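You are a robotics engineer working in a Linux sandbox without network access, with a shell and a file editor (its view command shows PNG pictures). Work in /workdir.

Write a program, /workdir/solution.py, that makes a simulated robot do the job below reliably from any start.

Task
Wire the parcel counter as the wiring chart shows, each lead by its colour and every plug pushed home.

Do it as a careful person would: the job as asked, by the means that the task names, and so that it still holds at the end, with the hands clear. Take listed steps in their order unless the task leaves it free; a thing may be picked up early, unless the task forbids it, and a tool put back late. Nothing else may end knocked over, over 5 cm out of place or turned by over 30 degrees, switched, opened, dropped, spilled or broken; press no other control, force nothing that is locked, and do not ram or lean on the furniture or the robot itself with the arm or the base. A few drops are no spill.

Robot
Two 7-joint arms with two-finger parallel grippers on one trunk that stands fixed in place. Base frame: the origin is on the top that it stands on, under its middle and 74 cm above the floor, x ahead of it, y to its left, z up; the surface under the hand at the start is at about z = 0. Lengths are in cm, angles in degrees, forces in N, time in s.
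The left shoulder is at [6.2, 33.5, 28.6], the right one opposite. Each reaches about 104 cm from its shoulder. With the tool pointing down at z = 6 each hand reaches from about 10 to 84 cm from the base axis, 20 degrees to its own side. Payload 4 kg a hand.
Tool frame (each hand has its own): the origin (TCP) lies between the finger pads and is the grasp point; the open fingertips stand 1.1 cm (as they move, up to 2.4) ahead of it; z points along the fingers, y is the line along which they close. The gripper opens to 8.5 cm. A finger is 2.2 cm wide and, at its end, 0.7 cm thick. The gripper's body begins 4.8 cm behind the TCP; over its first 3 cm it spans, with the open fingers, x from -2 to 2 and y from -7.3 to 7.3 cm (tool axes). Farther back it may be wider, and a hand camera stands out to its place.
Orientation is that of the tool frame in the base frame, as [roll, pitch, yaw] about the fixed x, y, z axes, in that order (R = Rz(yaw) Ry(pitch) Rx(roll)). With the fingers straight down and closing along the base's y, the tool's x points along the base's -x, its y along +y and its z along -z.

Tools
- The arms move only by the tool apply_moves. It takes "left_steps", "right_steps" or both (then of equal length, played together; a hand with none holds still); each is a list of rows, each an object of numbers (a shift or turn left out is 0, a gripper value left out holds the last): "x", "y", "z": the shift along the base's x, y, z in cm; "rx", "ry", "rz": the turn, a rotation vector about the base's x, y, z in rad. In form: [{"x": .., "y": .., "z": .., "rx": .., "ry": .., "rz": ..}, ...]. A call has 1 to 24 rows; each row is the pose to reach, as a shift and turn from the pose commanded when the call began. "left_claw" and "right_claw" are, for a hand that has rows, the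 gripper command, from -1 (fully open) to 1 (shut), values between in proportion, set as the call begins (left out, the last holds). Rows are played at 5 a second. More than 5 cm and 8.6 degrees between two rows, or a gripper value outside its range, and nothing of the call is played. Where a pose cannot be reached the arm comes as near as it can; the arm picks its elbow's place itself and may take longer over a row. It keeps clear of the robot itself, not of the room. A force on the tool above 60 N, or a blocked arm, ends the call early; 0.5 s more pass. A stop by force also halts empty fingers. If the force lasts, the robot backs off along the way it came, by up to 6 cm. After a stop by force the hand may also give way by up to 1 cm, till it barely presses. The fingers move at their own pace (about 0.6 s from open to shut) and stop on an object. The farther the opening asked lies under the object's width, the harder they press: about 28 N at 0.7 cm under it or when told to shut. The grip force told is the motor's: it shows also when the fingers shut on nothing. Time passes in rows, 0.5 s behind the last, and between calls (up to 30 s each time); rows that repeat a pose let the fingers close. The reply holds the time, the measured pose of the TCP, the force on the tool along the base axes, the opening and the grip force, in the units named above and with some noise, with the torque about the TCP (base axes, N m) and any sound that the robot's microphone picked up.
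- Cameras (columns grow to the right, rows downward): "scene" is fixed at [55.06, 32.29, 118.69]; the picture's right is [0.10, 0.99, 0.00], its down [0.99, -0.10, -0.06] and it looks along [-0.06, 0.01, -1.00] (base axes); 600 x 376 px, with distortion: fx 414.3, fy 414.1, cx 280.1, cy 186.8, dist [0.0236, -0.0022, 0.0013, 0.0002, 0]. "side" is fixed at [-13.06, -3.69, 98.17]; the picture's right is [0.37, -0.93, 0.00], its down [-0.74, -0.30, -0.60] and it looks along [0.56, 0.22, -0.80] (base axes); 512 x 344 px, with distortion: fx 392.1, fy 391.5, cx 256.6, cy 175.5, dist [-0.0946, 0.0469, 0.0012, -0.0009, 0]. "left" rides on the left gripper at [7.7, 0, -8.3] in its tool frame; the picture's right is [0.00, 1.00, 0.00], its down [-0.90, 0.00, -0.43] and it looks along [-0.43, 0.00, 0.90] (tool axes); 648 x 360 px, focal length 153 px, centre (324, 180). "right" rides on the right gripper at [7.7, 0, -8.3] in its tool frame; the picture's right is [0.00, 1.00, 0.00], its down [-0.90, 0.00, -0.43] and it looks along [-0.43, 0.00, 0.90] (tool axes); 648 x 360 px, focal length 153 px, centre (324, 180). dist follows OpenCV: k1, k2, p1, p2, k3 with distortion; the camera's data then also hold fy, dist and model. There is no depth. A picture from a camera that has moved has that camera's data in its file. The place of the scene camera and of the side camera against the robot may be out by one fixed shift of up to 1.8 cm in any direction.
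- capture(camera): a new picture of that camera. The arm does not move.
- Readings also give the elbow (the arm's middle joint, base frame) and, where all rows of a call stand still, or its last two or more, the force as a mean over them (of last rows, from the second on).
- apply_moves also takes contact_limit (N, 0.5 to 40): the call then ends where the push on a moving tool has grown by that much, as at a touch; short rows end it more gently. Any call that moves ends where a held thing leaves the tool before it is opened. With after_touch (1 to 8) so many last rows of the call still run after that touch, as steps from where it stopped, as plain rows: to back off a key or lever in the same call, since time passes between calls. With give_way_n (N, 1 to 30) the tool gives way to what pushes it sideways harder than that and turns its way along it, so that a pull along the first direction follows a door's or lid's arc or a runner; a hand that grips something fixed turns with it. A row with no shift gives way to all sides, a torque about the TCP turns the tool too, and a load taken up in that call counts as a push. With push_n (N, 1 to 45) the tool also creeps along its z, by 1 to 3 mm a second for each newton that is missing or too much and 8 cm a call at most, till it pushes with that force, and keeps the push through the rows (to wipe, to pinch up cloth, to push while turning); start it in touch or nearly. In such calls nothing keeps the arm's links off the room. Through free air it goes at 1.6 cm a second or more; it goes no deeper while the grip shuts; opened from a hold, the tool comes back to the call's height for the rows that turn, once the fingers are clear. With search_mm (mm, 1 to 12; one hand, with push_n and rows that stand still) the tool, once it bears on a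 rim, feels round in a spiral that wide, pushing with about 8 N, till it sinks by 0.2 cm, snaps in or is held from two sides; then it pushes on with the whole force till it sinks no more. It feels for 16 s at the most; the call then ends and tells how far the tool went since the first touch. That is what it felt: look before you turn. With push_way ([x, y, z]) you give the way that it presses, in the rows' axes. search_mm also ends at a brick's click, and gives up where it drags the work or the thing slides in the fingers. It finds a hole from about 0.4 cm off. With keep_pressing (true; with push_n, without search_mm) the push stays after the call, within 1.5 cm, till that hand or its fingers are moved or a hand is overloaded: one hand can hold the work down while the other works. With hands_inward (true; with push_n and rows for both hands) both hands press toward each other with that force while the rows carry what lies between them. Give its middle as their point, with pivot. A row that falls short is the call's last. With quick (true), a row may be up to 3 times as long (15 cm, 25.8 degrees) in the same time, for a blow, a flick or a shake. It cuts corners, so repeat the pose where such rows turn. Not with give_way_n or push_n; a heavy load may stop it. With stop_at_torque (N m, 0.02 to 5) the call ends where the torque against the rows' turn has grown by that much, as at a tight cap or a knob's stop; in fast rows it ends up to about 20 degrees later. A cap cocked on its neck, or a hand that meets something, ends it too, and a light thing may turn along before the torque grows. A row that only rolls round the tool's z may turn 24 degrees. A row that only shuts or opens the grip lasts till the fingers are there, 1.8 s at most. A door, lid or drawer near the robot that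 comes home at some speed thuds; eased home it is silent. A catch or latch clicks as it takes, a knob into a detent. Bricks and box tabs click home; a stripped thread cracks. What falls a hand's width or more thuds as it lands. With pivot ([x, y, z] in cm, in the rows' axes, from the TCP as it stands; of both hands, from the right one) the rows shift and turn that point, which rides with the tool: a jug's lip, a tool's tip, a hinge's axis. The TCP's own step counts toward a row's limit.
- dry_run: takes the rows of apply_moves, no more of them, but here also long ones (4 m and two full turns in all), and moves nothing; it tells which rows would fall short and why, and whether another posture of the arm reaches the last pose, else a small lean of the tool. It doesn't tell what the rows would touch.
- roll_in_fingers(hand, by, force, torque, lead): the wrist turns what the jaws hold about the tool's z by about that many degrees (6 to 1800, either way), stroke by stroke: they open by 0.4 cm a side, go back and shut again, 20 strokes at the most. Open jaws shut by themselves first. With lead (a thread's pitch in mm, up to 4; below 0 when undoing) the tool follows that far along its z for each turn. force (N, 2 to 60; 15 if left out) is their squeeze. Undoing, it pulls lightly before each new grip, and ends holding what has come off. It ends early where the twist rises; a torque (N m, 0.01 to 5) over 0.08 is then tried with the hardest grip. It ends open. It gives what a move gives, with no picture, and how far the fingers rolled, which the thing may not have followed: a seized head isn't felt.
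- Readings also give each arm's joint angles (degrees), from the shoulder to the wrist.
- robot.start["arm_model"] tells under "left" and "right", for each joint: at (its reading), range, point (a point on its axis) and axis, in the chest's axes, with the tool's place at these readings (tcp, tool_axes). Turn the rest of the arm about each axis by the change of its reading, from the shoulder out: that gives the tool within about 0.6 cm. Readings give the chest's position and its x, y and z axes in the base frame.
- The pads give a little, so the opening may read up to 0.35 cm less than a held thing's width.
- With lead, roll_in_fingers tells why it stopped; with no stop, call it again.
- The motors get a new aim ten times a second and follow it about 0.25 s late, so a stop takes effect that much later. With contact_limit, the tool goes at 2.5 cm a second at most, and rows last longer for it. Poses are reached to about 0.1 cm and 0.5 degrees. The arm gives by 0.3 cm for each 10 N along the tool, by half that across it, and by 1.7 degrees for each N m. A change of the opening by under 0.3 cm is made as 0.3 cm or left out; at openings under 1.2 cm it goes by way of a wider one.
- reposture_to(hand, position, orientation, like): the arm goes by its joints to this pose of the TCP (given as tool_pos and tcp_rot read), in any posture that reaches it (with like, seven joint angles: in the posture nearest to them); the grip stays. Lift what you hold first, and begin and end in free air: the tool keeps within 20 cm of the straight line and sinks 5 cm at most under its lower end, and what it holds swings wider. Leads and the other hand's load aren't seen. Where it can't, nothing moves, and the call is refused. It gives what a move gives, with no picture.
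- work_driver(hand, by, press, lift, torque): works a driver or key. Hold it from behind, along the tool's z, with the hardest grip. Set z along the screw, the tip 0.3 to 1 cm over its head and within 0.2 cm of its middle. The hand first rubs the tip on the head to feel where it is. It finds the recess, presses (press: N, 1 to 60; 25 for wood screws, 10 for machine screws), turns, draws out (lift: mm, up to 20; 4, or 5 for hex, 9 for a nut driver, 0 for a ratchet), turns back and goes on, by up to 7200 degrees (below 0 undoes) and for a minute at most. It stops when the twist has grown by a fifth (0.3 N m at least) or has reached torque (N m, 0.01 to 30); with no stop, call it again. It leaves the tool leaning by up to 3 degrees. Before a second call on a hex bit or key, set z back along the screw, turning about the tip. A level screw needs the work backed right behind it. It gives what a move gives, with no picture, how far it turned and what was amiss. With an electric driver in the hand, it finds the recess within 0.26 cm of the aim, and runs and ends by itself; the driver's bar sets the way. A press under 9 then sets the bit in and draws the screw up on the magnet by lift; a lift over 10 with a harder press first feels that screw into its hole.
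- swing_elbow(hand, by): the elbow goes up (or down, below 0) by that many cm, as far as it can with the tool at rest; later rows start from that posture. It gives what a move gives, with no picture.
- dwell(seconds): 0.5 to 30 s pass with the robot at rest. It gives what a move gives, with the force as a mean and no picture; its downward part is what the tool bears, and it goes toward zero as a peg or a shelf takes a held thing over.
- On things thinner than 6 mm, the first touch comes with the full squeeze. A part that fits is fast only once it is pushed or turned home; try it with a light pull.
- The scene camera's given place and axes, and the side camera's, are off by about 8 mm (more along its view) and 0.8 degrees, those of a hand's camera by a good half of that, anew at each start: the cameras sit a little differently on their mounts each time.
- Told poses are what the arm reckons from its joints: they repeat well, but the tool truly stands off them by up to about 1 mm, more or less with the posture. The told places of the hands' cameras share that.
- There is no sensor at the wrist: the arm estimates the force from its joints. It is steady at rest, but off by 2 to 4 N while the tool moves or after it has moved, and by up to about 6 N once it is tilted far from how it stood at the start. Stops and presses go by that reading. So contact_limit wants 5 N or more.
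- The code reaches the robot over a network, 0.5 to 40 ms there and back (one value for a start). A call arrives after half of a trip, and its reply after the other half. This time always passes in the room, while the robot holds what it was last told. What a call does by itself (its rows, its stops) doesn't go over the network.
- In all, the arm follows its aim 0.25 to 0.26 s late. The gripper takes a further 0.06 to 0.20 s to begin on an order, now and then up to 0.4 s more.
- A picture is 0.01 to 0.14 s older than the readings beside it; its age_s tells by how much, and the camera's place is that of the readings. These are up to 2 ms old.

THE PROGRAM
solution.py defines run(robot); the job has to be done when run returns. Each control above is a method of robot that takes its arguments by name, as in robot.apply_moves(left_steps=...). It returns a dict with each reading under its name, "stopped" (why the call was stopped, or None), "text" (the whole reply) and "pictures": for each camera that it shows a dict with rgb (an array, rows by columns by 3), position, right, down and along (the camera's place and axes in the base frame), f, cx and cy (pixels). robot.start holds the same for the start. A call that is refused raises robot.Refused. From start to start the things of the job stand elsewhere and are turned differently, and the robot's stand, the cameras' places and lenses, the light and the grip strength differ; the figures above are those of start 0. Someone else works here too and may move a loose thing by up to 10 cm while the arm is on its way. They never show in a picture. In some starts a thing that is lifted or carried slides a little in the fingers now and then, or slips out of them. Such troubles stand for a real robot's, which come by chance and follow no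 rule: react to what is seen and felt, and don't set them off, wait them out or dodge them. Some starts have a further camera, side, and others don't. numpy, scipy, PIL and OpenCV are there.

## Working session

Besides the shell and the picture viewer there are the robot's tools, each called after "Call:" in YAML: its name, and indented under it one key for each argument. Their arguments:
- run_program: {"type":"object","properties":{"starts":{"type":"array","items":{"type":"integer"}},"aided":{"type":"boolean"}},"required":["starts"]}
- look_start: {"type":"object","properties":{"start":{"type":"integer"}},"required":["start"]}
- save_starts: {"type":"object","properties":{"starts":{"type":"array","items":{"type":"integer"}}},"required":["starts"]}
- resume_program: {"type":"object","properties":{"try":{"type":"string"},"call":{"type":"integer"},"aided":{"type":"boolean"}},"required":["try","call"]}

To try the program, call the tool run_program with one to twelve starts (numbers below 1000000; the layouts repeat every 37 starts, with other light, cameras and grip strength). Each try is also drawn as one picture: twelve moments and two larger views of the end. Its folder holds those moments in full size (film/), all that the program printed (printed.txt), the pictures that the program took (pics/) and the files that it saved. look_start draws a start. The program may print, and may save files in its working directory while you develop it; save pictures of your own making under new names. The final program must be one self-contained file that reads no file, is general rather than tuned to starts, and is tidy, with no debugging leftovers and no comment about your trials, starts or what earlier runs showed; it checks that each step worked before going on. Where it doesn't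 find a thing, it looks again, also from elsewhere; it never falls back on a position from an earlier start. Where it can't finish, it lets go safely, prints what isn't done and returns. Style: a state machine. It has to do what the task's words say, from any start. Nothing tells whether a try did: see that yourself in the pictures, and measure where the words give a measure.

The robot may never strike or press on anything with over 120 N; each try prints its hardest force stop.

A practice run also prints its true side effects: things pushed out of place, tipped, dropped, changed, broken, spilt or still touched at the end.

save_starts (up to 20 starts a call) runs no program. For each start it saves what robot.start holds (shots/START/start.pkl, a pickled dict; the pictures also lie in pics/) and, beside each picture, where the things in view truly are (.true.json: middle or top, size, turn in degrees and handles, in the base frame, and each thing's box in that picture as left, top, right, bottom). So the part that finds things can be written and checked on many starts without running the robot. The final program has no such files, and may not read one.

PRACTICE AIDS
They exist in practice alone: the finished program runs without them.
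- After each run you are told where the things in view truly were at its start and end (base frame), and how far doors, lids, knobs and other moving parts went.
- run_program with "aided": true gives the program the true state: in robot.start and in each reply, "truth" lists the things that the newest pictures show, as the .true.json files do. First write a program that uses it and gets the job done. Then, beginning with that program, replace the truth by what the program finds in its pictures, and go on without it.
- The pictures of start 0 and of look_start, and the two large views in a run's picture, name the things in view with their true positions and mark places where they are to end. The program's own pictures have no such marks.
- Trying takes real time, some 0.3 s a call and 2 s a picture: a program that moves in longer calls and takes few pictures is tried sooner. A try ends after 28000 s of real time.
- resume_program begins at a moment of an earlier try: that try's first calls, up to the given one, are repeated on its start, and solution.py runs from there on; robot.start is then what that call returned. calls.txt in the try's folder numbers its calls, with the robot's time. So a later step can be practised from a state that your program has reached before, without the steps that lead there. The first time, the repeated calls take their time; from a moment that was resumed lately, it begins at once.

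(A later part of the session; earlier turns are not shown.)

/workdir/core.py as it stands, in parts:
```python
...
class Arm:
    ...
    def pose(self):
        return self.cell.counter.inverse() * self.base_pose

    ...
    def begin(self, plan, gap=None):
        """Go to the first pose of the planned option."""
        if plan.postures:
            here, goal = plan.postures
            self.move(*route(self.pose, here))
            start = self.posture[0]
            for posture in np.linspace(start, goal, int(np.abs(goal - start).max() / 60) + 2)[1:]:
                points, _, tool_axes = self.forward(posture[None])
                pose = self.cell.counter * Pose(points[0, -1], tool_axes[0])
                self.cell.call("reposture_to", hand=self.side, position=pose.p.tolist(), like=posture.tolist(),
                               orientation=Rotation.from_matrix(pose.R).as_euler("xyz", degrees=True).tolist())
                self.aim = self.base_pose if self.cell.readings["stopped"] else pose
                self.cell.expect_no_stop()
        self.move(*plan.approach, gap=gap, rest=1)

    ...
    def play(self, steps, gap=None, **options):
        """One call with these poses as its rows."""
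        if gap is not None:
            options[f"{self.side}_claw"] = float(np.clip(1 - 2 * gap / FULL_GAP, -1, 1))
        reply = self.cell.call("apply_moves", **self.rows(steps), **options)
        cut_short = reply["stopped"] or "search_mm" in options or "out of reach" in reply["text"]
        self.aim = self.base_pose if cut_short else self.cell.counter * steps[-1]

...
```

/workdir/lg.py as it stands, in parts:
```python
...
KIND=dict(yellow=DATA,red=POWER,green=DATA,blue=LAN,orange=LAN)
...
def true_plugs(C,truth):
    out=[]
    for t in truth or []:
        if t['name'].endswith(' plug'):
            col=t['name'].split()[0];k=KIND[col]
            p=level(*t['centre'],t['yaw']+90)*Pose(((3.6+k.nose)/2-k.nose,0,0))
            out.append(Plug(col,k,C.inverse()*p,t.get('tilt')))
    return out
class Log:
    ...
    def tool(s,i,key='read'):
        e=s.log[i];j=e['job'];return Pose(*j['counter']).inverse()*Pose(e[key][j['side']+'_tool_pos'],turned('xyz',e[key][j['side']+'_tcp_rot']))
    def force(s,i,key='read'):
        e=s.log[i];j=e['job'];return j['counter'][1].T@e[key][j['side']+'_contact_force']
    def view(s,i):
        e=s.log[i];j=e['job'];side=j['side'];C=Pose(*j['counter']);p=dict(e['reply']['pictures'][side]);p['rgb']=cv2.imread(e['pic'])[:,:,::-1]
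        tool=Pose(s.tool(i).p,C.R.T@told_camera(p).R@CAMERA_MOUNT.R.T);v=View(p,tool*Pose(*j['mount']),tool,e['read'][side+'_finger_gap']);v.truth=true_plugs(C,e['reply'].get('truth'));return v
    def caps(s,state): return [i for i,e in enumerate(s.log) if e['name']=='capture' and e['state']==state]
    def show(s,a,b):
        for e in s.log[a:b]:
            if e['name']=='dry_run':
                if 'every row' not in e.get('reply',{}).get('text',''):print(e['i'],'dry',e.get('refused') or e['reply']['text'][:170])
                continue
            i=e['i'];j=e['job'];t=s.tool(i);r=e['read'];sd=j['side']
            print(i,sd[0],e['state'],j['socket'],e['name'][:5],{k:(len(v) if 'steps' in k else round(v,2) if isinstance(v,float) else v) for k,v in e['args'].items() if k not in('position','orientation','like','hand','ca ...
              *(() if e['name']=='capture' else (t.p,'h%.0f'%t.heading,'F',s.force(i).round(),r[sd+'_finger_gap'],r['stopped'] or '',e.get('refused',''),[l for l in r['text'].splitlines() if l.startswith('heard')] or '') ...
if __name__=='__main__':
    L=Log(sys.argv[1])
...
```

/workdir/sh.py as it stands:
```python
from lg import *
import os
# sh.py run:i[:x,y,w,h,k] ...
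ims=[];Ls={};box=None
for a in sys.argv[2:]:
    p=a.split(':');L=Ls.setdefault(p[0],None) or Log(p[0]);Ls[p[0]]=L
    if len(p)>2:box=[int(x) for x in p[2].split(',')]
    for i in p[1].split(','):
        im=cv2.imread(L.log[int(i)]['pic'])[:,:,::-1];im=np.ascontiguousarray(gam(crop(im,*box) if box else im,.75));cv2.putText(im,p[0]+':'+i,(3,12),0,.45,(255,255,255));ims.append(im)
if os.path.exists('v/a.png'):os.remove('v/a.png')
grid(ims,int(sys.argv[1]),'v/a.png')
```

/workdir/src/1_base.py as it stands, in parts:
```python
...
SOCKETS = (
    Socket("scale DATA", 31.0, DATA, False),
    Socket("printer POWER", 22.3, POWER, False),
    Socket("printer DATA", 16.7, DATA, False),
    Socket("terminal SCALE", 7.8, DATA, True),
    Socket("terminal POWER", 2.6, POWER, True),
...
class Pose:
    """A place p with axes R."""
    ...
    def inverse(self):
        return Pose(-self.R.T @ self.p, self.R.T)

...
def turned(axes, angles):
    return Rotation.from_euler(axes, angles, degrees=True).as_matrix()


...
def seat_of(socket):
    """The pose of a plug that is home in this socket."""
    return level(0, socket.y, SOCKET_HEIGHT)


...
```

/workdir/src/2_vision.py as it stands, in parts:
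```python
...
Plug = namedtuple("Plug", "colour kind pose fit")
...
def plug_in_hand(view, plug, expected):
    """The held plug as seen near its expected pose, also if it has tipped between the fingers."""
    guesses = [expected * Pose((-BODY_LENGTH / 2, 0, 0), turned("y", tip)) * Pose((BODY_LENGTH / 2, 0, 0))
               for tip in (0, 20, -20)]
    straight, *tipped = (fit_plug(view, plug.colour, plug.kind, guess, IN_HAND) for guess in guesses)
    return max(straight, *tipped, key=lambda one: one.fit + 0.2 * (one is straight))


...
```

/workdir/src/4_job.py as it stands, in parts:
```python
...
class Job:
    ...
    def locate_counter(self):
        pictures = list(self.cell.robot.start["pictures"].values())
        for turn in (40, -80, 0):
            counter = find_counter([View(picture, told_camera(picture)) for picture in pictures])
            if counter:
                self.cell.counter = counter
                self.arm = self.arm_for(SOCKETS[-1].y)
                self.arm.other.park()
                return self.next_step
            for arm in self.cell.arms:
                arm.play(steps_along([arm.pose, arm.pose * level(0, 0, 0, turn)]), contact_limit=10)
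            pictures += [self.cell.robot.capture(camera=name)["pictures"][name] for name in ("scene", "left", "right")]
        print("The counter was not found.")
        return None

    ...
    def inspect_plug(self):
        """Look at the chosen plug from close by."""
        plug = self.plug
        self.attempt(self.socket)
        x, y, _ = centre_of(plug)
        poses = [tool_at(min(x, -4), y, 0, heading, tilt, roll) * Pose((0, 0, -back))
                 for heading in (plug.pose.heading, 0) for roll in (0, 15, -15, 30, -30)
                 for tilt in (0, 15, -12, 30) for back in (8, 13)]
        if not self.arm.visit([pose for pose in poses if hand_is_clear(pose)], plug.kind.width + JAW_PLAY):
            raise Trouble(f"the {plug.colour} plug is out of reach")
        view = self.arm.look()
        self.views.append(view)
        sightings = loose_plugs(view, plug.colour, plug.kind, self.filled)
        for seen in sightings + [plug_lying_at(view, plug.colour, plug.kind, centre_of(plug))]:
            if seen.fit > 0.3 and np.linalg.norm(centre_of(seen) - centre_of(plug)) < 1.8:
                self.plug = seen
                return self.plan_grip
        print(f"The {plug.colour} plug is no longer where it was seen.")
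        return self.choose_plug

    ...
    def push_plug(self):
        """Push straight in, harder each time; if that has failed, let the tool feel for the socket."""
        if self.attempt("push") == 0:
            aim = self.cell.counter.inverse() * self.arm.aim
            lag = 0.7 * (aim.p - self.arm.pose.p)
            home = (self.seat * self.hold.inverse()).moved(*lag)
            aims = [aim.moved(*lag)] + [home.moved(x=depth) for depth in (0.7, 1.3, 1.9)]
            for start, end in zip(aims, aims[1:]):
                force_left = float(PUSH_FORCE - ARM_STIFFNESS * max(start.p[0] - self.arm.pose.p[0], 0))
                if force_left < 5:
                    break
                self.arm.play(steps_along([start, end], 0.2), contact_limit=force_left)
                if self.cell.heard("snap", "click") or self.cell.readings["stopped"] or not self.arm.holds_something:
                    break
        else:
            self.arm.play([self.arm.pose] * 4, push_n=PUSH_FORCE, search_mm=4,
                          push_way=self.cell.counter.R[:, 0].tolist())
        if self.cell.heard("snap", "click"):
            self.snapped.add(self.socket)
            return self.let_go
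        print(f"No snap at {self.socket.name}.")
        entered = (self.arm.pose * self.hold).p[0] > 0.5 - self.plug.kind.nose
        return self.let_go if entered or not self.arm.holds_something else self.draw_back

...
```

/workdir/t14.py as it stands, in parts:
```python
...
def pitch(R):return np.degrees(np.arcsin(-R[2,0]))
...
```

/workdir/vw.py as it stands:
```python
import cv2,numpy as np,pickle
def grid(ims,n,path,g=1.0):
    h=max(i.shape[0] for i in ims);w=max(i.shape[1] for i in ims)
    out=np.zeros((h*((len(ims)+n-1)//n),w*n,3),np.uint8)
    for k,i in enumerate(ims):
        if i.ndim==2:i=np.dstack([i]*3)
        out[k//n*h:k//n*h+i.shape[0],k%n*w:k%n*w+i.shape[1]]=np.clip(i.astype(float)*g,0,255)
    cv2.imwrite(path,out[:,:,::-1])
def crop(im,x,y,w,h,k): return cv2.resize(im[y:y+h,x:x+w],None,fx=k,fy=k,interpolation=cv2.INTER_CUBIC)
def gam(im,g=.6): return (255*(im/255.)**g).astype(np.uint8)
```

```bash
cd /workdir && cat > t21.py <<'EOF'
from lg import *
# t21.py RUN a b : truth of the plug in work vs believed, relative to its final seat
L=Log(sys.argv[1]);a,b=int(sys.argv[2]),int(sys.argv[3])
C=Pose(*L.log[-1]['job']['counter'])
s=L.log[a]['job']['socket'];S=seat_of(SOCKETS[s]);col=WIRING[s]
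def tp(e):
    T=[p for p in true_plugs(C,e.get('reply',{}).get('truth')) if p.colour==col and np.linalg.norm(p.pose.p-S.p)<4]
    return T and min(T,key=lambda p:np.linalg.norm(p.pose.p-S.p))
fin=[tp(e) for e in L.log if tp(e)][-1].pose
print('final',fin.p-S.p,fin.heading)
for e in L.log[a:b]:
    if e['name']=='dry_run':continue
    p=tp(e);j=e['job'];i=e['i']
    bel=j['hold'] and (L.tool(i)*Pose(*j['hold']))
    print(i,e['state'],e['name'][:4],'true',p and ((p.pose.p-fin.p),round(p.pose.heading,1),p.fit),'bel',bel and (bel.p-S.p,round(bel.heading,1),round(np.degrees(np.arcsin(bel.R[2,0])),1)),L.force(i).round())
EOF
python3 t21.py 013_44 316 328; python3 t21.py 013_56 277 289; python3 t21.py 013_40 320 332; python3 t21.py 013_57 243 256
```

```text
final [0.   0.08 0.1 ] 0.08404109919731051
316 grip_plug appl true [] bel None [ 0. -0.  0.]
317 grip_plug capt true [] bel (array([-6.13,  4.12, -2.4 ]), np.float64(68.9), np.float64(-0.1)) [ 0. -0.  0.]
318 carry_plug appl true (array([-2.33, -0.05, -0.4 ]), np.float64(1.1), 90) bel (array([-2.39, -0.01, -0.28]), np.float64(0.2), np.float64(0.0)) [-2. -1.  2.]
319 aim_plug capt true (array([-2.33, -0.05, -0.4 ]), np.float64(1.1), 90) bel (array([-2.39, -0.01, -0.28]), np.float64(0.2), np.float64(0.0)) [-2. -1.  2.]
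320 aim_plug appl true (array([-1.34, -0.05, -0.2 ]), np.float64(1.1), 90) bel (array([-1.38, -0.02, -0.04]), np.float64(0.2), np.float64(0.0)) [-2. -1.  1.]
321 push_plug appl true (array([-0.85,  0.14, -0.1 ]), np.float64(0.1), 89) bel (array([-0.92,  0.11,  0.05]), np.float64(0.3), np.float64(-1.3)) [-22. -13.   8.]
322 draw_back appl true (array([-0.85,  0.14,  0.  ]), np.float64(0.1), 89) bel (array([-0.91,  0.1 ,  0.06]), np.float64(0.2), np.float64(-1.2)) [-1. -2.  2.]
323 draw_back appl true (array([-2.33,  0.07, -0.4 ]), np.float64(0.1), 90) bel (array([-2.41,  0.03, -0.29]), np.float64(0.3), np.float64(-0.2)) [0. 0. 1.]
324 aim_plug capt true (array([-2.33,  0.07, -0.4 ]), np.float64(0.1), 90) bel (array([-2.41,  0.03, -0.29]), np.float64(0.3), np.float64(-0.2)) [0. 0. 1.]
325 aim_plug appl true (array([-1.27, -0.  , -0.1 ]), np.float64(0.1), 90) bel (array([-1.36,  0.  , -0.01]), np.float64(0.2), np.float64(-0.3)) [-0. -0.  1.]
326 push_plug appl true (array([-0.28, -0.  ,  0.2 ]), np.float64(0.1), 82) bel (array([-0.26,  0.02,  0.1 ]), np.float64(0.1), np.float64(-9.1)) [-2. -2.  1.]
327 let_go appl true (array([-0.21, -0.05,  0.  ]), np.float64(1.1), 86) bel None [-2.  0.  1.]
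final [ 0.01 -0.03  0.1 ] 0.049350940387900555
277 grip_plug appl true [] bel None [1. 1. 1.]
278 grip_plug capt true [] bel (array([-6.29,  3.12, -2.4 ]), np.float64(68.6), np.float64(-0.1)) [1. 1. 1.]
279 carry_plug appl true (array([-2.48,  0.09, -0.4 ]), np.float64(1.0), 90) bel (array([-2.37,  0.05, -0.35]), np.float64(-0.0), np.float64(-0.2)) [1. 0. 1.]
280 aim_plug capt true (array([-2.48,  0.09, -0.5 ]), np.float64(1.0), 90) bel (array([-2.37,  0.05, -0.35]), np.float64(-0.0), np.float64(-0.2)) [1. 0. 1.]
281 aim_plug appl true (array([-1.56,  0.02, -0.1 ]), np.float64(1.0), 90) bel (array([-1.43, -0.01, -0.03]), np.float64(-0.0), np.float64(-0.2)) [ 1. -0. -1.]
282 push_plug appl true (array([-0.85,  0.16, -0.1 ]), np.float64(1.0), 89) bel (array([-0.74,  0.08,  0.01]), np.float64(0.3), np.float64(-1.3)) [-17.  -9.   6.]
283 draw_back appl true (array([-0.85,  0.14, -0.1 ]), np.float64(0.0), 89) bel (array([-0.74,  0.08,  0.02]), np.float64(0.2), np.float64(-1.2)) [ 0. -1.  1.]
284 draw_back appl true (array([-2.55,  0.14, -0.3 ]), np.float64(0.0), 90) bel (array([-2.42,  0.08, -0.22]), np.float64(0.1), np.float64(-0.1)) [ 1. -1.  0.]
285 aim_plug capt true (array([-2.55,  0.14, -0.3 ]), np.float64(0.0), 90) bel (array([-2.42,  0.08, -0.22]), np.float64(0.1), np.float64(-0.1)) [ 1. -1.  0.]
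286 aim_plug appl true (array([-1.56, -0.  , -0.2 ]), np.float64(0.0), 90) bel (array([-1.4 , -0.02, -0.06]), np.float64(0.1), np.float64(-0.0)) [ 1. -0.  2.]
287 push_plug appl true (array([-0.35,  0.05,  0.2 ]), np.float64(-1.0), 80) bel (array([-0.22, -0.02,  0.08]), np.float64(-0.7), np.float64(-10.0)) [-0. -1. -1.]
288 let_go appl true (array([-0.29, -0.05,  0.  ]), np.float64(4.0), 88) bel None [ 1. -1. -1.]
final [-0.04  0.01  0.1 ] 2.989758721789995
320 grip_plug appl true [] bel None [-1.  1.  1.]
321 grip_plug capt true [] bel (array([-10.85,   4.7 ,  -2.4 ]), np.float64(78.3), np.float64(-0.1)) [-1.  1.  1.]
322 carry_plug appl true (array([-2.26, -0.05, -0.4 ]), np.float64(1.0), 90) bel (array([-2.37, -0.04, -0.33]), np.float64(0.2), np.float64(0.1)) [-2. -1.  1.]
323 aim_plug capt true (array([-2.26, -0.05, -0.4 ]), np.float64(1.0), 90) bel (array([-2.37, -0.04, -0.33]), np.float64(0.2), np.float64(0.1)) [-2. -1.  1.]
324 aim_plug appl true (array([-1.27, -0.05, -0.1 ]), np.float64(1.0), 90) bel (array([-1.4 , -0.06,  0.  ]), np.float64(0.2), np.float64(0.0)) [-2. -0.  0.]
325 push_plug appl true (array([-0.78,  0.14, -0.1 ]), np.float64(-0.0), 89) bel (array([-0.8 ,  0.07,  0.01]), np.float64(-0.1), np.float64(-1.3)) [-25. -12.   8.]
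326 draw_back appl true (array([-0.71,  0.07,  0.  ]), np.float64(-0.0), 89) bel (array([-0.77,  0.03,  0.02]), np.float64(-0.1), np.float64(-1.3)) [-3. -1.  1.]
327 draw_back appl true (array([-2.33,  0.  , -0.4 ]), np.float64(-0.0), 90) bel (array([-2.44,  0.01, -0.3 ]), np.float64(-0.0), np.float64(-0.2)) [-1.  1.  1.]
328 aim_plug capt true (array([-2.33,  0.  , -0.4 ]), np.float64(-0.0), 90) bel (array([-2.44,  0.01, -0.3 ]), np.float64(-0.0), np.float64(-0.2)) [-1.  1.  1.]
329 aim_plug appl true (array([-1.34,  0.  , -0.2 ]), np.float64(-0.0), 90) bel (array([-1.41, -0.02, -0.07]), np.float64(-0.1), np.float64(-0.3)) [-3. -0.  0.]
330 push_plug appl true (array([ 0.  , -0.05,  0.1 ]), np.float64(1.0), 83) bel (array([-0.07,  0.  ,  0.07]), np.float64(0.8), np.float64(-7.5)) [-4.  2.  2.]
331 let_go appl true (array([0., 0., 0.]), np.float64(3.0), 87) bel None [-2.  3.  1.]
final [ 0.04 -0.03  0.  ] -0.008820717311976891
243 grip_plug capt true [] bel (array([-12.4,  -2.3,  -2.4]), np.float64(59.5), np.float64(-0.0)) [ 2. -1.  4.]
244 carry_plug appl true (array([-2.47,  0.07, -0.1 ]), np.float64(-0.0), 81) bel (array([-2.4 ,  0.09, -0.34]), np.float64(-0.1), np.float64(0.4)) [ 1. -1.  1.]
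245 aim_plug capt true (array([-2.47,  0.07, -0.1 ]), np.float64(-0.0), 81) bel (array([-2.4 ,  0.09, -0.34]), np.float64(-0.1), np.float64(0.4)) [ 1. -1.  1.]
246 aim_plug appl true (array([-1.48,  0.07,  0.1 ]), np.float64(-0.0), 81) bel (array([-1.39,  0.  , -0.06]), np.float64(-0.1), np.float64(0.3)) [-2. -2.  0.]
247 push_plug appl true (array([-0.64,  0.07,  0.4 ]), np.float64(-0.0), 80) bel (array([-0.56,  0.02,  0.15]), np.float64(0.0), np.float64(-0.6)) [-17.  -9.   6.]
248 push_plug appl true (array([-0.64,  0.07,  0.4 ]), np.float64(-0.0), 81) bel (array([-0.6 ,  0.01,  0.15]), np.float64(0.0), np.float64(-0.5)) [-2. -3.  4.]
249 draw_back appl true (array([-0.71,  0.  ,  0.3 ]), np.float64(-0.0), 81) bel (array([-0.6 ,  0.01,  0.14]), np.float64(0.1), np.float64(-0.0)) [-2. -3.  2.]
250 draw_back appl true (array([-2.33,  0.07, -0.2 ]), np.float64(-0.0), 82) bel (array([-2.27,  0.05, -0.41]), np.float64(0.1), np.float64(0.6)) [ 3. -2.  1.]
251 aim_plug capt true (array([-2.33,  0.07, -0.2 ]), np.float64(-0.0), 82) bel (array([-2.27,  0.05, -0.41]), np.float64(0.1), np.float64(0.6)) [ 3. -2.  1.]
252 aim_plug appl true (array([-1.41,  0.  ,  0.1 ]), np.float64(-0.0), 82) bel (array([-1.28, -0.02, -0.15]), np.float64(0.1), np.float64(0.5)) [-2. -1. -1.]
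253 aim_plug appl true (array([-1.49,  0.05,  0.2 ]), np.float64(-1.0), 81) bel (array([-1.38,  0.06,  0.02]), np.float64(-0.4), np.float64(-0.0)) [ 1. -1. -0.]
254 push_plug appl true (array([-0.57,  0.  ,  0.7 ]), np.float64(-0.0), 70) bel (array([-0.49, -0.01,  0.3 ]), np.float64(-0.3), np.float64(-10.4)) [-1. -2.  1.]
255 draw_back appl true (array([-0.57,  0.  ,  0.7 ]), np.float64(-0.0), 70) bel (array([-0.5 , -0.01,  0.3 ]), np.float64(-0.3), np.float64(-10.4)) [-1. -1.  0.]
```

```bash
cd /workdir && cat > t22.py <<'EOF'
from lg import *
# t22.py RUN a b : truth of the plug nearest to the tool
L=Log(sys.argv[1]);a,b=int(sys.argv[2]),int(sys.argv[3])
C=Pose(*L.log[-1]['job']['counter'])
for e in L.log[a:b]:
    if e['name']=='dry_run':continue
    j=e['job'];i=e['i'];t=L.tool(i)
    T=[p for p in true_plugs(C,e.get('reply',{}).get('truth')) if p.colour==WIRING[j['socket']]]
    p=T and min(T,key=lambda p:np.linalg.norm(p.pose.p-t.p))
    print(i,e['state'],e['name'][:4],p and (p.pose.p,round(p.pose.heading),p.fit))
EOF
python3 t22.py 013_57 237 246;python3 t22.py 013_57 265 276; python3 t22.py 013_57 321 333; python3 sh.py 3 013_57:238,243,245,266,271,273,322,327,329:174,60,300,260,1
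```

```text
237 inspect_plug appl (array([-12.35,  14.29,   0.8 ]), 59, 80)
238 inspect_plug capt (array([-12.35,  14.29,   0.8 ]), 59, 80)
240 plan_grip appl (array([-12.35,  14.29,   0.8 ]), 59, 80)
241 grip_plug appl (array([-12.35,  14.29,   0.8 ]), 59, 80)
242 grip_plug appl (array([-12.42,  14.36,   0.8 ]), 59, 81)
243 grip_plug capt (array([-12.42,  14.36,   0.8 ]), 59, 81)
244 carry_plug appl (array([-2.43, 16.74,  2.9 ]), 0, 81)
245 aim_plug capt (array([-2.43, 16.74,  2.9 ]), 0, 81)
265 inspect_plug appl (array([-7.77, 16.28,  0.8 ]), 23, 80)
266 inspect_plug capt (array([-7.77, 16.28,  0.8 ]), 23, 80)
268 plan_grip appl (array([-7.77, 16.28,  0.8 ]), 23, 80)
269 grip_plug appl (array([-7.77, 16.28,  0.8 ]), 23, 80)
270 grip_plug appl (array([-7.77, 16.28,  0.8 ]), 23, 81)
271 grip_plug capt (array([-7.77, 16.28,  0.8 ]), 23, 81)
272 carry_plug appl (array([-2.43, 16.74,  2.8 ]), 0, 81)
273 aim_plug capt (array([-2.43, 16.74,  2.8 ]), 0, 81)
274 aim_plug appl (array([-1.44, 16.74,  3.2 ]), 0, 81)
275 push_plug appl (array([-0.59, 16.74,  3.4 ]), 0, 80)
321 inspect_plug appl (array([-5.96, 12.96,  0.8 ]), 17, 83)
322 inspect_plug capt (array([-5.96, 12.96,  0.8 ]), 17, 83)
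324 plan_grip appl (array([-5.96, 12.96,  0.8 ]), 17, 83)
325 grip_plug appl (array([-5.96, 12.96,  0.8 ]), 17, 83)
326 grip_plug appl (array([-5.96, 12.96,  0.8 ]), 17, 84)
327 grip_plug capt (array([-5.96, 12.96,  0.8 ]), 17, 84)
328 carry_plug appl (array([-2.36, 16.67,  2.9 ]), 0, 85)
329 aim_plug capt (array([-2.36, 16.67,  2.9 ]), 0, 85)
330 aim_plug appl (array([-1.37, 16.81,  3.2 ]), 0, 85)
331 push_plug appl (array([-0.45, 16.74,  3.2 ]), 0, 84)
332 push_plug appl (array([-0.45, 16.74,  3.2 ]), 0, 84)
```

View /workdir/v/a.png

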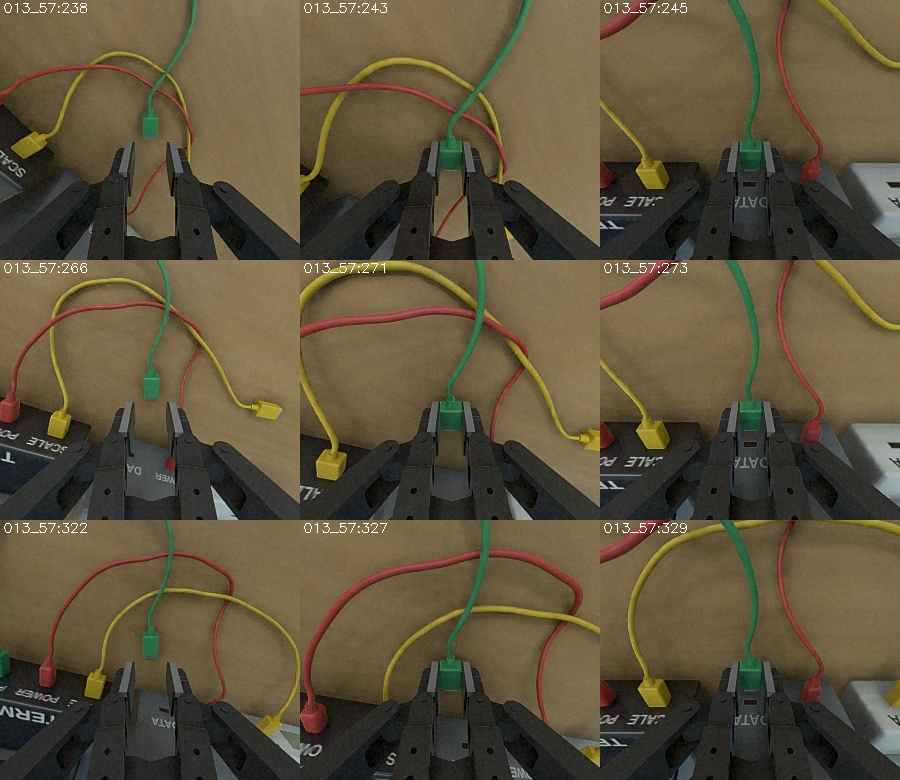

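```bash
cd /workdir && cat t14.py; cat > t23.py <<'EOF'
from lg import *
# in-hand pitch estimate vs truth
from multiprocessing import Pool
def f(r):
    L=Log(r);out=[]
    for i in L.caps('grip_plug')+L.caps('aim_plug'):
        j=L.log[i]['job']
        if not j['hold']:continue
        v=L.view(i);col=WIRING[j['socket']];exp=v.tool*Pose(*j['hold'])
        T=[p for p in v.truth if p.colour==col and np.linalg.norm(p.pose.p-exp.p)<2]
        if not T:continue
        s=plug_in_hand(v,Plug(col,KIND[col],exp,1),exp)
        pit=lambda P:np.degrees(np.arcsin(P.R[2,0]))
        out.append((r,i,L.log[i]['state'][:3],col,round(s.fit,2),round(pit(exp),1),round(pit(s.pose),1),T[0].fit))
    return out
if __name__=='__main__':
    R=[d.split('/')[1].replace('start','') for p in sys.argv[1:] for d in sorted(glob.glob('runs/%s*'%p))]
    A=sum(Pool(8).map(f,R),[]);pickle.dump(A,open('v/pitch.pkl','wb'))
    for col in KIND:
        for st in('gri','aim'):
            B=np.array([a[6] for a in A if a[3]==col and a[2]==st and a[7]>=89 and a[4]>.6]);print(col,st,len(B),B.mean().round(1),B.std().round(1),B.min(),B.max())
    for a in A:
        if a[7]<88:print(a)
EOF
nproc; python3 t23.py 012 013
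```

```text
from lg import *
L=Log(sys.argv[1])
def pitch(R):return np.degrees(np.arcsin(-R[2,0]))
for e in L.log:
    if e['name']!='capture' or e['state'] not in sys.argv[2:]:continue
    i=e['i'];j=e['job'];S=SOCKETS[j['socket']];col=WIRING[j['socket']];v=L.view(i)
    if e['state']=='check_socket':g=seat_of(S);f=IN_SOCKET
    else:g=v.tool*Pose(*j['hold']);f=IN_HAND
    p=fit_plug(v,col,S.kind,g,f);t=min([t for t in v.truth if t.colour==col],key=lambda t:np.linalg.norm(t.pose.p-g.p),default=p)
    print(i,e['state'][:5],j['socket'],'fit %.2f'%p.fit,'seen-guess',(g.inverse()*p.pose).apply((-1.4,0,0))+(1.4,0,0),'pitch %.1f'%pitch(p.pose.R),'true-guess',(g.inverse()*t.pose).p,'h %.0f'%(g.inverse()*t.pose).heading,t.fit)
2
yellow gri 30 -3.4 6.1 -34.9 3.7
yellow aim 34 -3.0 3.6 -18.2 2.6
red gri 31 -0.0 2.3 -4.8 4.7
red aim 29 0.3 2.6 -3.8 8.4
green gri 31 -0.7 1.8 -4.2 4.3
green aim 30 -1.4 1.6 -3.7 2.3
blue gri 31 -3.0 1.7 -6.2 0.1
blue aim 32 -2.7 1.6 -7.1 -0.1
orange gri 32 -1.8 2.5 -6.1 3.3
orange aim 30 -1.7 2.5 -8.2 4.4
('012_39', 335, 'gri', 'orange', np.float64(0.89), np.float64(-0.0), np.float64(-9.9), 81)
('012_39', 479, 'gri', 'blue', np.float64(1.0), np.float64(-0.3), np.float64(-4.9), 87)
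('012_39', 337, 'aim', 'orange', np.float64(0.47), np.float64(0.1), np.float64(0.7), 67)
('012_39', 342, 'aim', 'orange', np.float64(0.43), np.float64(-0.2), np.float64(0.2), 67)
('012_52', 256, 'gri', 'yellow', np.float64(0.99), np.float64(0.0), np.float64(-2.6), 87)
('012_52', 258, 'aim', 'yellow', np.float64(0.98), np.float64(0.2), np.float64(-4.4), 87)
('012_61', 158, 'gri', 'yellow', np.float64(0.99), np.float64(0.0), np.float64(-5.1), 87)
('012_61', 160, 'aim', 'yellow', np.float64(0.98), np.float64(0.1), np.float64(-3.3), 87)
('013_39', 140, 'gri', 'orange', np.float64(1.0), np.float64(-0.0), np.float64(-5.4), 87)
('013_39', 159, 'gri', 'blue', np.float64(0.99), np.float64(-0.0), np.float64(-9.9), 80)
('013_39', 327, 'gri', 'red', np.float64(1.0), np.float64(-0.1), np.float64(-2.6), 83)
('013_39', 142, 'aim', 'orange', np.float64(0.98), np.float64(0.2), np.float64(-2.6), 87)
('013_39', 182, 'aim', 'blue', np.float64(0.86), np.float64(-0.2), np.float64(5.9), 77)
('013_39', 187, 'aim', 'blue', np.float64(0.77), np.float64(-0.2), np.float64(6.3), 77)
('013_39', 329, 'aim', 'red', np.float64(1.0), np.float64(0.0), np.float64(-1.1), 83)
('013_40', 189, 'gri', 'blue', np.float64(0.97), np.float64(-0.1), np.float64(-13.1), 78)
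('013_40', 345, 'gri', 'green', np.float64(0.94), np.float64(-0.0), np.float64(-12.8), 80)
('013_44', 288, 'gri', 'green', np.float64(0.93), np.float64(0.0), np.float64(-5.4), 87)
('013_44', 338, 'gri', 'yellow', np.float64(0.94), np.float64(-0.4), np.float64(-5.2), 86)
('013_44', 291, 'aim', 'green', np.float64(1.0), np.float64(-0.0), np.float64(-3.9), 87)
('013_57', 243, 'gri', 'green', np.float64(0.97), np.float64(-0.0), np.float64(-9.0), 81)
('013_57', 271, 'gri', 'green', np.float64(0.98), np.float64(-0.1), np.float64(-9.0), 81)
('013_57', 327, 'gri', 'green', np.float64(0.98), np.float64(-0.1), np.float64(-2.8), 84)
('013_57', 348, 'gri', 'green', np.float64(1.0), np.float64(-0.6), np.float64(-5.4), 85)
('013_57', 245, 'aim', 'green', np.float64(0.99), np.float64(0.2), np.float64(-9.6), 81)
('013_57', 251, 'aim', 'green', np.float64(1.0), np.float64(0.5), np.float64(-8.9), 82)
('013_57', 273, 'aim', 'green', np.float64(1.0), np.float64(0.3), np.float64(-10.2), 81)
('013_57', 279, 'aim', 'green', np.float64(1.0), np.float64(0.6), np.float64(-9.2), 82)
('013_57', 329, 'aim', 'green', np.float64(1.0), np.float64(0.4), np.float64(-4.7), 85)
('013_57', 335, 'aim', 'green', np.float64(1.0), np.float64(0.5), np.float64(-5.2), 85)
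('013_70', 364, 'gri', 'red', np.float64(1.0), np.float64(-0.1), np.float64(-0.9), 84)
('013_70', 366, 'aim', 'red', np.float64(1.0), np.float64(0.3), np.float64(-2.4), 85)
```

```bash
cd /workdir && cat > t24.py <<'EOF'
from lg import *
# per socket: final truth z, pre-push truth z/y, believed z at snap etc.
R=[d.split('/')[1].replace('start','') for p in sys.argv[1:] for d in sorted(glob.glob('runs/%s*'%p))]
rows=[];comp=[]
for r in R:
    L=Log(r);C=Pose(*L.log[-1]['job']['counter'])
    for e in L.log:
        a=e['args'];i=e['i'];j=e['job']
        if e['state']=='push_plug' and a.get('contact_limit',0)>15 and L.log[i-1]['state']=='aim_plug':
            s=j['socket'];S=seat_of(SOCKETS[s]);col=WIRING[s]
            def tp(e):
                T=[p for p in true_plugs(C,e.get('reply',{}).get('truth')) if p.colour==col and np.linalg.norm(p.pose.p-S.p)<3]
                return T and min(T,key=lambda p:np.linalg.norm(p.pose.p-S.p))
            F=[tp(x) for x in L.log[i:] if tp(x)]
            if not F or not tp(L.log[i-1]):continue
            fin=F[-1].pose;pre=tp(L.log[i-1]);H=Pose(*j['hold'])
            k=i
            while L.log[k+1]['state']=='push_plug':k+=1
            snap='snap' in L.log[k]['read']['text']
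            rows.append((s,C.heading,fin.p[2],*(pre.pose.p-fin.p)[1:],pre.fit,*((L.tool(i,'before')*H).p-j['seat'])[1:],*((L.tool(k)*H).p-j['seat']),snap,k-i+1))
A=np.array(rows,float)
print('s n finz  pre dy dz (mean,std)  tilt | bel pre y z | bel end x y z| snap stages')
for s in range(10):
    B=A[(A[:,0]==s)&(A[:,5]>=87)]
    print(s,len(B),B[:,2].mean().round(2),B[:,3:5].mean(0),B[:,3:5].std(0),B[:,6:8].mean(0),B[B[:,11]>0,8:11].mean(0),B[:,11].mean().round(2),B[:,12].mean().round(1))
print(A[A[:,11]==0])
EOF
python3 t24.py 010 012 013
```

```text
s n finz  pre dy dz (mean,std)  tilt | bel pre y z | bel end x y z| snap stages
0 19 3.02 [ 0.01 -0.03] [0.07 0.08] [-0.01 -0.01] [ 0.    0.02 -0.02] 0.74 1.6
1 19 3.0 [-0.01 -0.03] [0.06 0.04] [-0.01 -0.03] [-0.04 -0.   -0.01] 1.0 1.4
2 19 2.98 [-0.02  0.02] [0.06 0.05] [-0.02 -0.  ] [ 0.06  0.02 -0.02] 0.95 1.8
3 21 3.0 [-0.    0.01] [0.07 0.04] [-0.01 -0.01] [ 0.04  0.01 -0.01] 1.0 1.6
4 18 3.0 [-0.01  0.03] [0.06 0.07] [-0.01  0.01] [-0.01 -0.   -0.01] 0.94 1.1
5 20 3.0 [-0.05  0.01] [0.05 0.02] [-0.   -0.01] [ 0.07  0.01 -0.  ] 1.0 1.1
6 20 3.0 [0.01 0.01] [0.07 0.06] [-0. -0.] [ 0.05  0.   -0.01] 1.0 1.1
7 20 3.0 [0.01 0.  ] [0.06 0.  ] [-0.01 -0.01] [ 0.03 -0.02 -0.  ] 1.0 1.0
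8 19 2.99 [0.01 0.02] [0.06 0.04] [-0.   -0.01] [ 0.03 -0.02 -0.02] 0.95 1.2
9 20 3.0 [ 0.01 -0.01] [0.06 0.04] [-0.01 -0.02] [ 0.04 -0.01 -0.  ] 1.0 1.0
[[  0.   -44.97   3.1    0.12  -0.1   90.     0.01  -0.03  -0.68   0.04   0.01   0.     2.  ]
 [  8.   -44.97   3.     0.07   0.    90.     0.03  -0.03  -0.66   0.06  -0.11   0.     2.  ]
 [  0.   -45.05   2.9    0.07   0.1   90.    -0.01   0.01  -0.81   0.08   0.04   0.     1.  ]
 [  8.   -45.05   2.4    0.14   0.2   67.     0.03   0.06  -0.92   0.01  -0.54   0.     1.  ]
 [  4.   -44.96   3.     0.     0.2   98.    -0.02  -0.01  -0.24  -0.05  -0.4    0.     2.  ]
 [  2.   -45.02   2.9   -0.     0.1   94.     0.02  -0.03  -0.34   0.02  -0.12   0.     2.  ]
 [  7.   -45.12   3.     0.02  -0.3   77.     0.02   0.04  -1.15   0.06  -0.07   0.     1.  ]
 [  4.   -45.12   3.     0.07   0.2   83.     0.04  -0.    -0.45   0.01   0.09   0.     2.  ]
 [  0.   -44.99   3.1   -0.05  -0.1   90.    -0.05   0.    -0.8    0.08   0.01   0.     1.  ]
 [  0.   -45.08   3.1   -0.05  -0.2   90.    -0.04  -0.04  -0.92   0.09   0.05   0.     1.  ]
 [  0.   -45.05   3.1    0.02  -0.1   90.    -0.    -0.03  -0.74   0.08   0.01   0.     1.  ]
 [  2.   -44.99   3.     0.07   0.1   81.     0.03  -0.06  -0.6    0.03   0.15   0.     2.  ]
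 [  2.   -44.99   3.     0.07   0.2   81.     0.    -0.05  -0.6   -0.01   0.11   0.     2.  ]
 [  2.   -44.99   3.     0.14   0.2   85.     0.06  -0.    -0.41   0.02   0.01   0.     2.  ]
 [  4.   -44.99   2.9   -0.02   0.2   85.    -0.03  -0.04  -0.38  -0.01   0.03   0.     2.  ]]
```

```bash
cd /workdir && cat > t25.py <<'EOF'
from lg import *
# aims in pushes
def aims(L):
    A={s:Pose(L.start[s+'_tool_pos'],turned('xyz',L.start[s+'_tcp_rot'])) for s in('left','right')}
    for e in L.log:
        a=e['args'];r=e.get('reply')
        if r and e['name'] in('apply_moves','reposture_to'):
            for s in A:
                now=Pose(r[s+'_tool_pos'],turned('xyz',r[s+'_tcp_rot']))
                if s+'_steps' in a:
                    w=a[s+'_steps'][-1]
                    A[s]=now if r['stopped'] or 'search_mm' in a or 'out of reach' in r['text'] else Pose(A[s].p+[w[k] for k in 'xyz'],Rotation.from_rotvec([w['r'+k] for k in 'xyz']).as_matrix()@A[s].R)
                elif a.get('hand')==s:A[s]=Pose(a['position'],turned('xyz',a['orientation']))
        e['aim']=Pose(*e['job']['counter']).inverse()*A[e['job']['side']]
if __name__=='__main__':
  R=[d.split('/')[1].replace('start','') for p in sys.argv[2:] for d in sorted(glob.glob('runs/%s*'%p))]
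  for r in R:
    L=Log(r);aims(L)
    for e in L.log:
        a=e['args'];i=e['i'];j=e['job']
        if e['state']=='push_plug' and a.get('contact_limit',0)>15 and L.log[i-1]['state']=='aim_plug' and j['socket']==int(sys.argv[1]):
            H=Pose(*j['hold']);S=j['seat']
            print(r,i,'pre aim',(L.log[i-1]['aim']*H).p-S,'pre',(L.tool(i-1)*H).p-S,'aim',(e['aim']*H).p-S,'end',(L.tool(i)*H).p-S,L.force(i).round(),'snap' in e['read']['text'],round(S[1]-SOCKETS[j['socket']].y,2))
EOF
python3 t25.py 0 012 013; python3 - <<'EOF'
import sys;sys.path.insert(0,'/workdir')
import os;os.chdir('/workdir')
from lg import *
L=Log('013_44');print(L.log[321]['reply']['text']);print(L.log[320]['args']);print(L.log[321]['args'])
EOF
```

```text
012_39 285 pre aim [-1.4  0.  -0. ] pre [-1.33 -0.01  0.01] aim [ 0.7  0.  -0. ] end [-0.81  0.08  0.04] [-21.  -9.   5.] False 0.02
012_40 261 pre aim [-1.4  0.  -0. ] pre [-1.39  0.01  0.02] aim [ 0.7  0.  -0. ] end [-0.35  0.01 -0.03] [-17.  -5.   5.] False 0.02
012_46 226 pre aim [-1.4  0.   0. ] pre [-1.39  0.01  0.  ] aim [ 0.7 -0.   0. ] end [-0.35  0.01 -0.02] [-16.  -7.   6.] False 0.01
012_52 295 pre aim [-1.4  0.  -0. ] pre [-1.36 -0.07  0.04] aim [ 0.7  0.  -0. ] end [0.01 0.01 0.03] [-12.  -0.   4.] True 0.04
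012_60 292 pre aim [-1.4  0.  -0. ] pre [-1.45 -0.02 -0.02] aim [ 0.7  0.  -0. ] end [-0.62  0.04  0.02] [-17.  -7.   4.] False -0.0
012_61 279 pre aim [-1.4  0.  -0. ] pre [-1.36  0.    0.02] aim [ 0.7  0.  -0. ] end [-0.38  0.04 -0.01] [-17. -10.   3.] False -0.08
012_66 257 pre aim [-1.4  0.   0. ] pre [-1.36  0.    0.04] aim [0.7 0.  0. ] end [-0.42  0.03 -0.  ] [-17.  -8.   4.] False -0.03
012_68 257 pre aim [-1.31 -0.02 -0.15] pre [-1.42 -0.07 -0.07] aim [ 0.79 -0.02 -0.15] end [-0.41  0.01 -0.03] [-17.  -6.   5.] False -0.06
013_38 264 pre aim [-1.54 -0.04 -0.09] pre [-1.45 -0.01  0.01] aim [ 0.6  -0.03 -0.1 ] end [-0.47  0.04 -0.02] [-16.  -5.   3.] False 0.02
013_39 381 pre aim [-1.41  0.15 -0.  ] pre [-1.41  0.07 -0.03] aim [0.7  0.1  0.02] end [-0.16 -0.01  0.01] [-14.  -4.   4.] True 0.03
013_40 325 pre aim [-1.4  0.  -0. ] pre [-1.4  -0.05  0.  ] aim [ 0.7   0.04 -0.  ] end [-0.8   0.08  0.01] [-25. -12.   8.] False -0.02
013_44 321 pre aim [-1.4 -0.  -0. ] pre [-1.38 -0.04 -0.04] aim [0.69 0.03 0.03] end [-0.92  0.09  0.05] [-22. -13.   8.] False 0.02
013_56 282 pre aim [-1.4  0.  -0. ] pre [-1.43 -0.   -0.03] aim [0.72 0.01 0.01] end [-0.74  0.08  0.01] [-17.  -9.   6.] False -0.0
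013_57 310 pre aim [-1.4  0.   0. ] pre [-1.44 -0.05 -0.08] aim [0.72 0.04 0.05] end [-0.42  0.03  0.08] [-15. -10.   4.] False 0.02
013_70 333 pre aim [-1.4  0.   0. ] pre [-1.49 -0.06 -0.11] aim [0.76 0.04 0.07] end [-0.51  0.03  0.02] [-15.  -7.   5.] False 0.04
013_73 266 pre aim [-1.4  0.   0. ] pre [-1.41 -0.07 -0.  ] aim [ 0.7   0.05 -0.  ] end [ 0.05 -0.03 -0.05] [-13.   0.   7.] True 0.02
t: 421.4
left_tool_pos: [78.06, 52.13, 5.29]
left_tcp_rot: [-179.5, 14.5, 135.3]
left_contact_force: [-24.8, 6.7, 7.7]
left_moment: [0.34, 0.32, -0.19]
left_finger_gap: 1.79
left_finger_force: 43.8
left_joint angles: [-28.5, 78.0, -48.9, 26.2, -144.6, -76.4, 55.8]
left_elbow: [41.7, 53.29, 37.8]
right_tool_pos: [37.42, -33.57, 24.41]
right_tcp_rot: [-180.0, 0.1, 179.9]
right_contact_force: [-0.4, -0.1, -0.3]
right_moment: [0.02, -0.06, 0.05]
right_finger_gap: 8.5
right_finger_force: 0.1
right_joint angles: [111.2, -35.5, 80.7, 115.2, 36.5, 74.8, 136.5]
right_elbow: [15.6, -54.91, 63.19]
left joints allow a turn about the tool's z of: [120.0, -230.0]
chest position: [0.01, -0.01, 28.57]
chest axes: [[1.0, 0.0, 0.0002], [0.0, 1.0, 0.0001], [-0.0002, -0.0001, 1.0]]
{'left_steps': [{'x': 0.15111113879707716, 'y': -0.13744711836994128, 'z': 0.16042098097618496, 'rx': 0.00041666864488719955, 'ry': -0.0007709716562525216, 'rz': 0.00184346002717666}, {'x': 0.31450040280182634, 'y': -0.25127836444556095, 'z': 0.2999999999999998, 'rx': 0.0, 'ry': 0.0, 'rz': 0.0}, {'x': 0.5263210550986059, 'y': -0.46372132446206393, 'z': 0.2999999999999998, 'rx': 0.0, 'ry': 0.0, 'rz': 0.0}, {'x': 0.7381417073953571, 'y': -0.6761642844785669, 'z': 0.2999999999999998, 'rx': 0.0, 'ry': 0.0, 'rz': 0.0}]}
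{'left_steps': [{'x': 0.1490888433746136, 'y': -0.10197486308494774, 'z': 0.027410626633340485, 'rx': 0.0, 'ry': 0.0, 'rz': 0.0}, {'x': 0.2838838039270968, 'y': -0.2371658376409016, 'z': 0.027410626633340485, 'rx': 0.0, 'ry': 0.0, 'rz': 0.0}, {'x': 0.41867876447957997, 'y': -0.37235681219685546, 'z': 0.027410626633340485, 'rx': 0.0, 'ry': 0.0, 'rz': 0.0}, {'x': 0.5534737250320774, 'y': -0.5075477867528093, 'z': 0.027410626633340485, 'rx': 0.0, 'ry': 0.0, 'rz': 0.0}, {'x': 0.6882686855845748, 'y': -0.6427387613087632, 'z': 0.027410626633340485, 'rx': 0.0, 'ry': 0.0, 'rz': 0.0}, {'x': 0.823063646137058, 'y': -0.7779297358647099, 'z': 0.027410626633340485, 'rx': 0.0, 'ry': 0.0, 'rz': 0.0}, {'x': 0.9578586066895411, 'y': -0.9131207104206638, 'z': 0.027410626633340485, 'rx': 0.0, 'ry': 0.0, 'rz': 0.0}, {'x': 1.0926535672420385, 'y': -1.0483116849766105, 'z': 0.027410626633340485, 'rx': 0.0, 'ry': 0.0, 'rz': 0.0}, {'x': 1.2274485277945217, 'y': -1.1835026595325715, 'z': 0.027410626633340485, 'rx': 0.0, 'ry': 0.0, 'rz': 0.0}, {'x': 1.3622434883470191, 'y': -1.3186936340885254, 'z': 0.027410626633340485, 'rx': 0.0, 'ry': 0.0, 'rz': 0.0}, {'x': 1.4970384488995023, 'y': -1.4538846086444792, 'z': 0.027410626633340485, 'rx': 0.0, 'ry': 0.0, 'rz': 0.0}], 'contact_limit': 30.0}
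```

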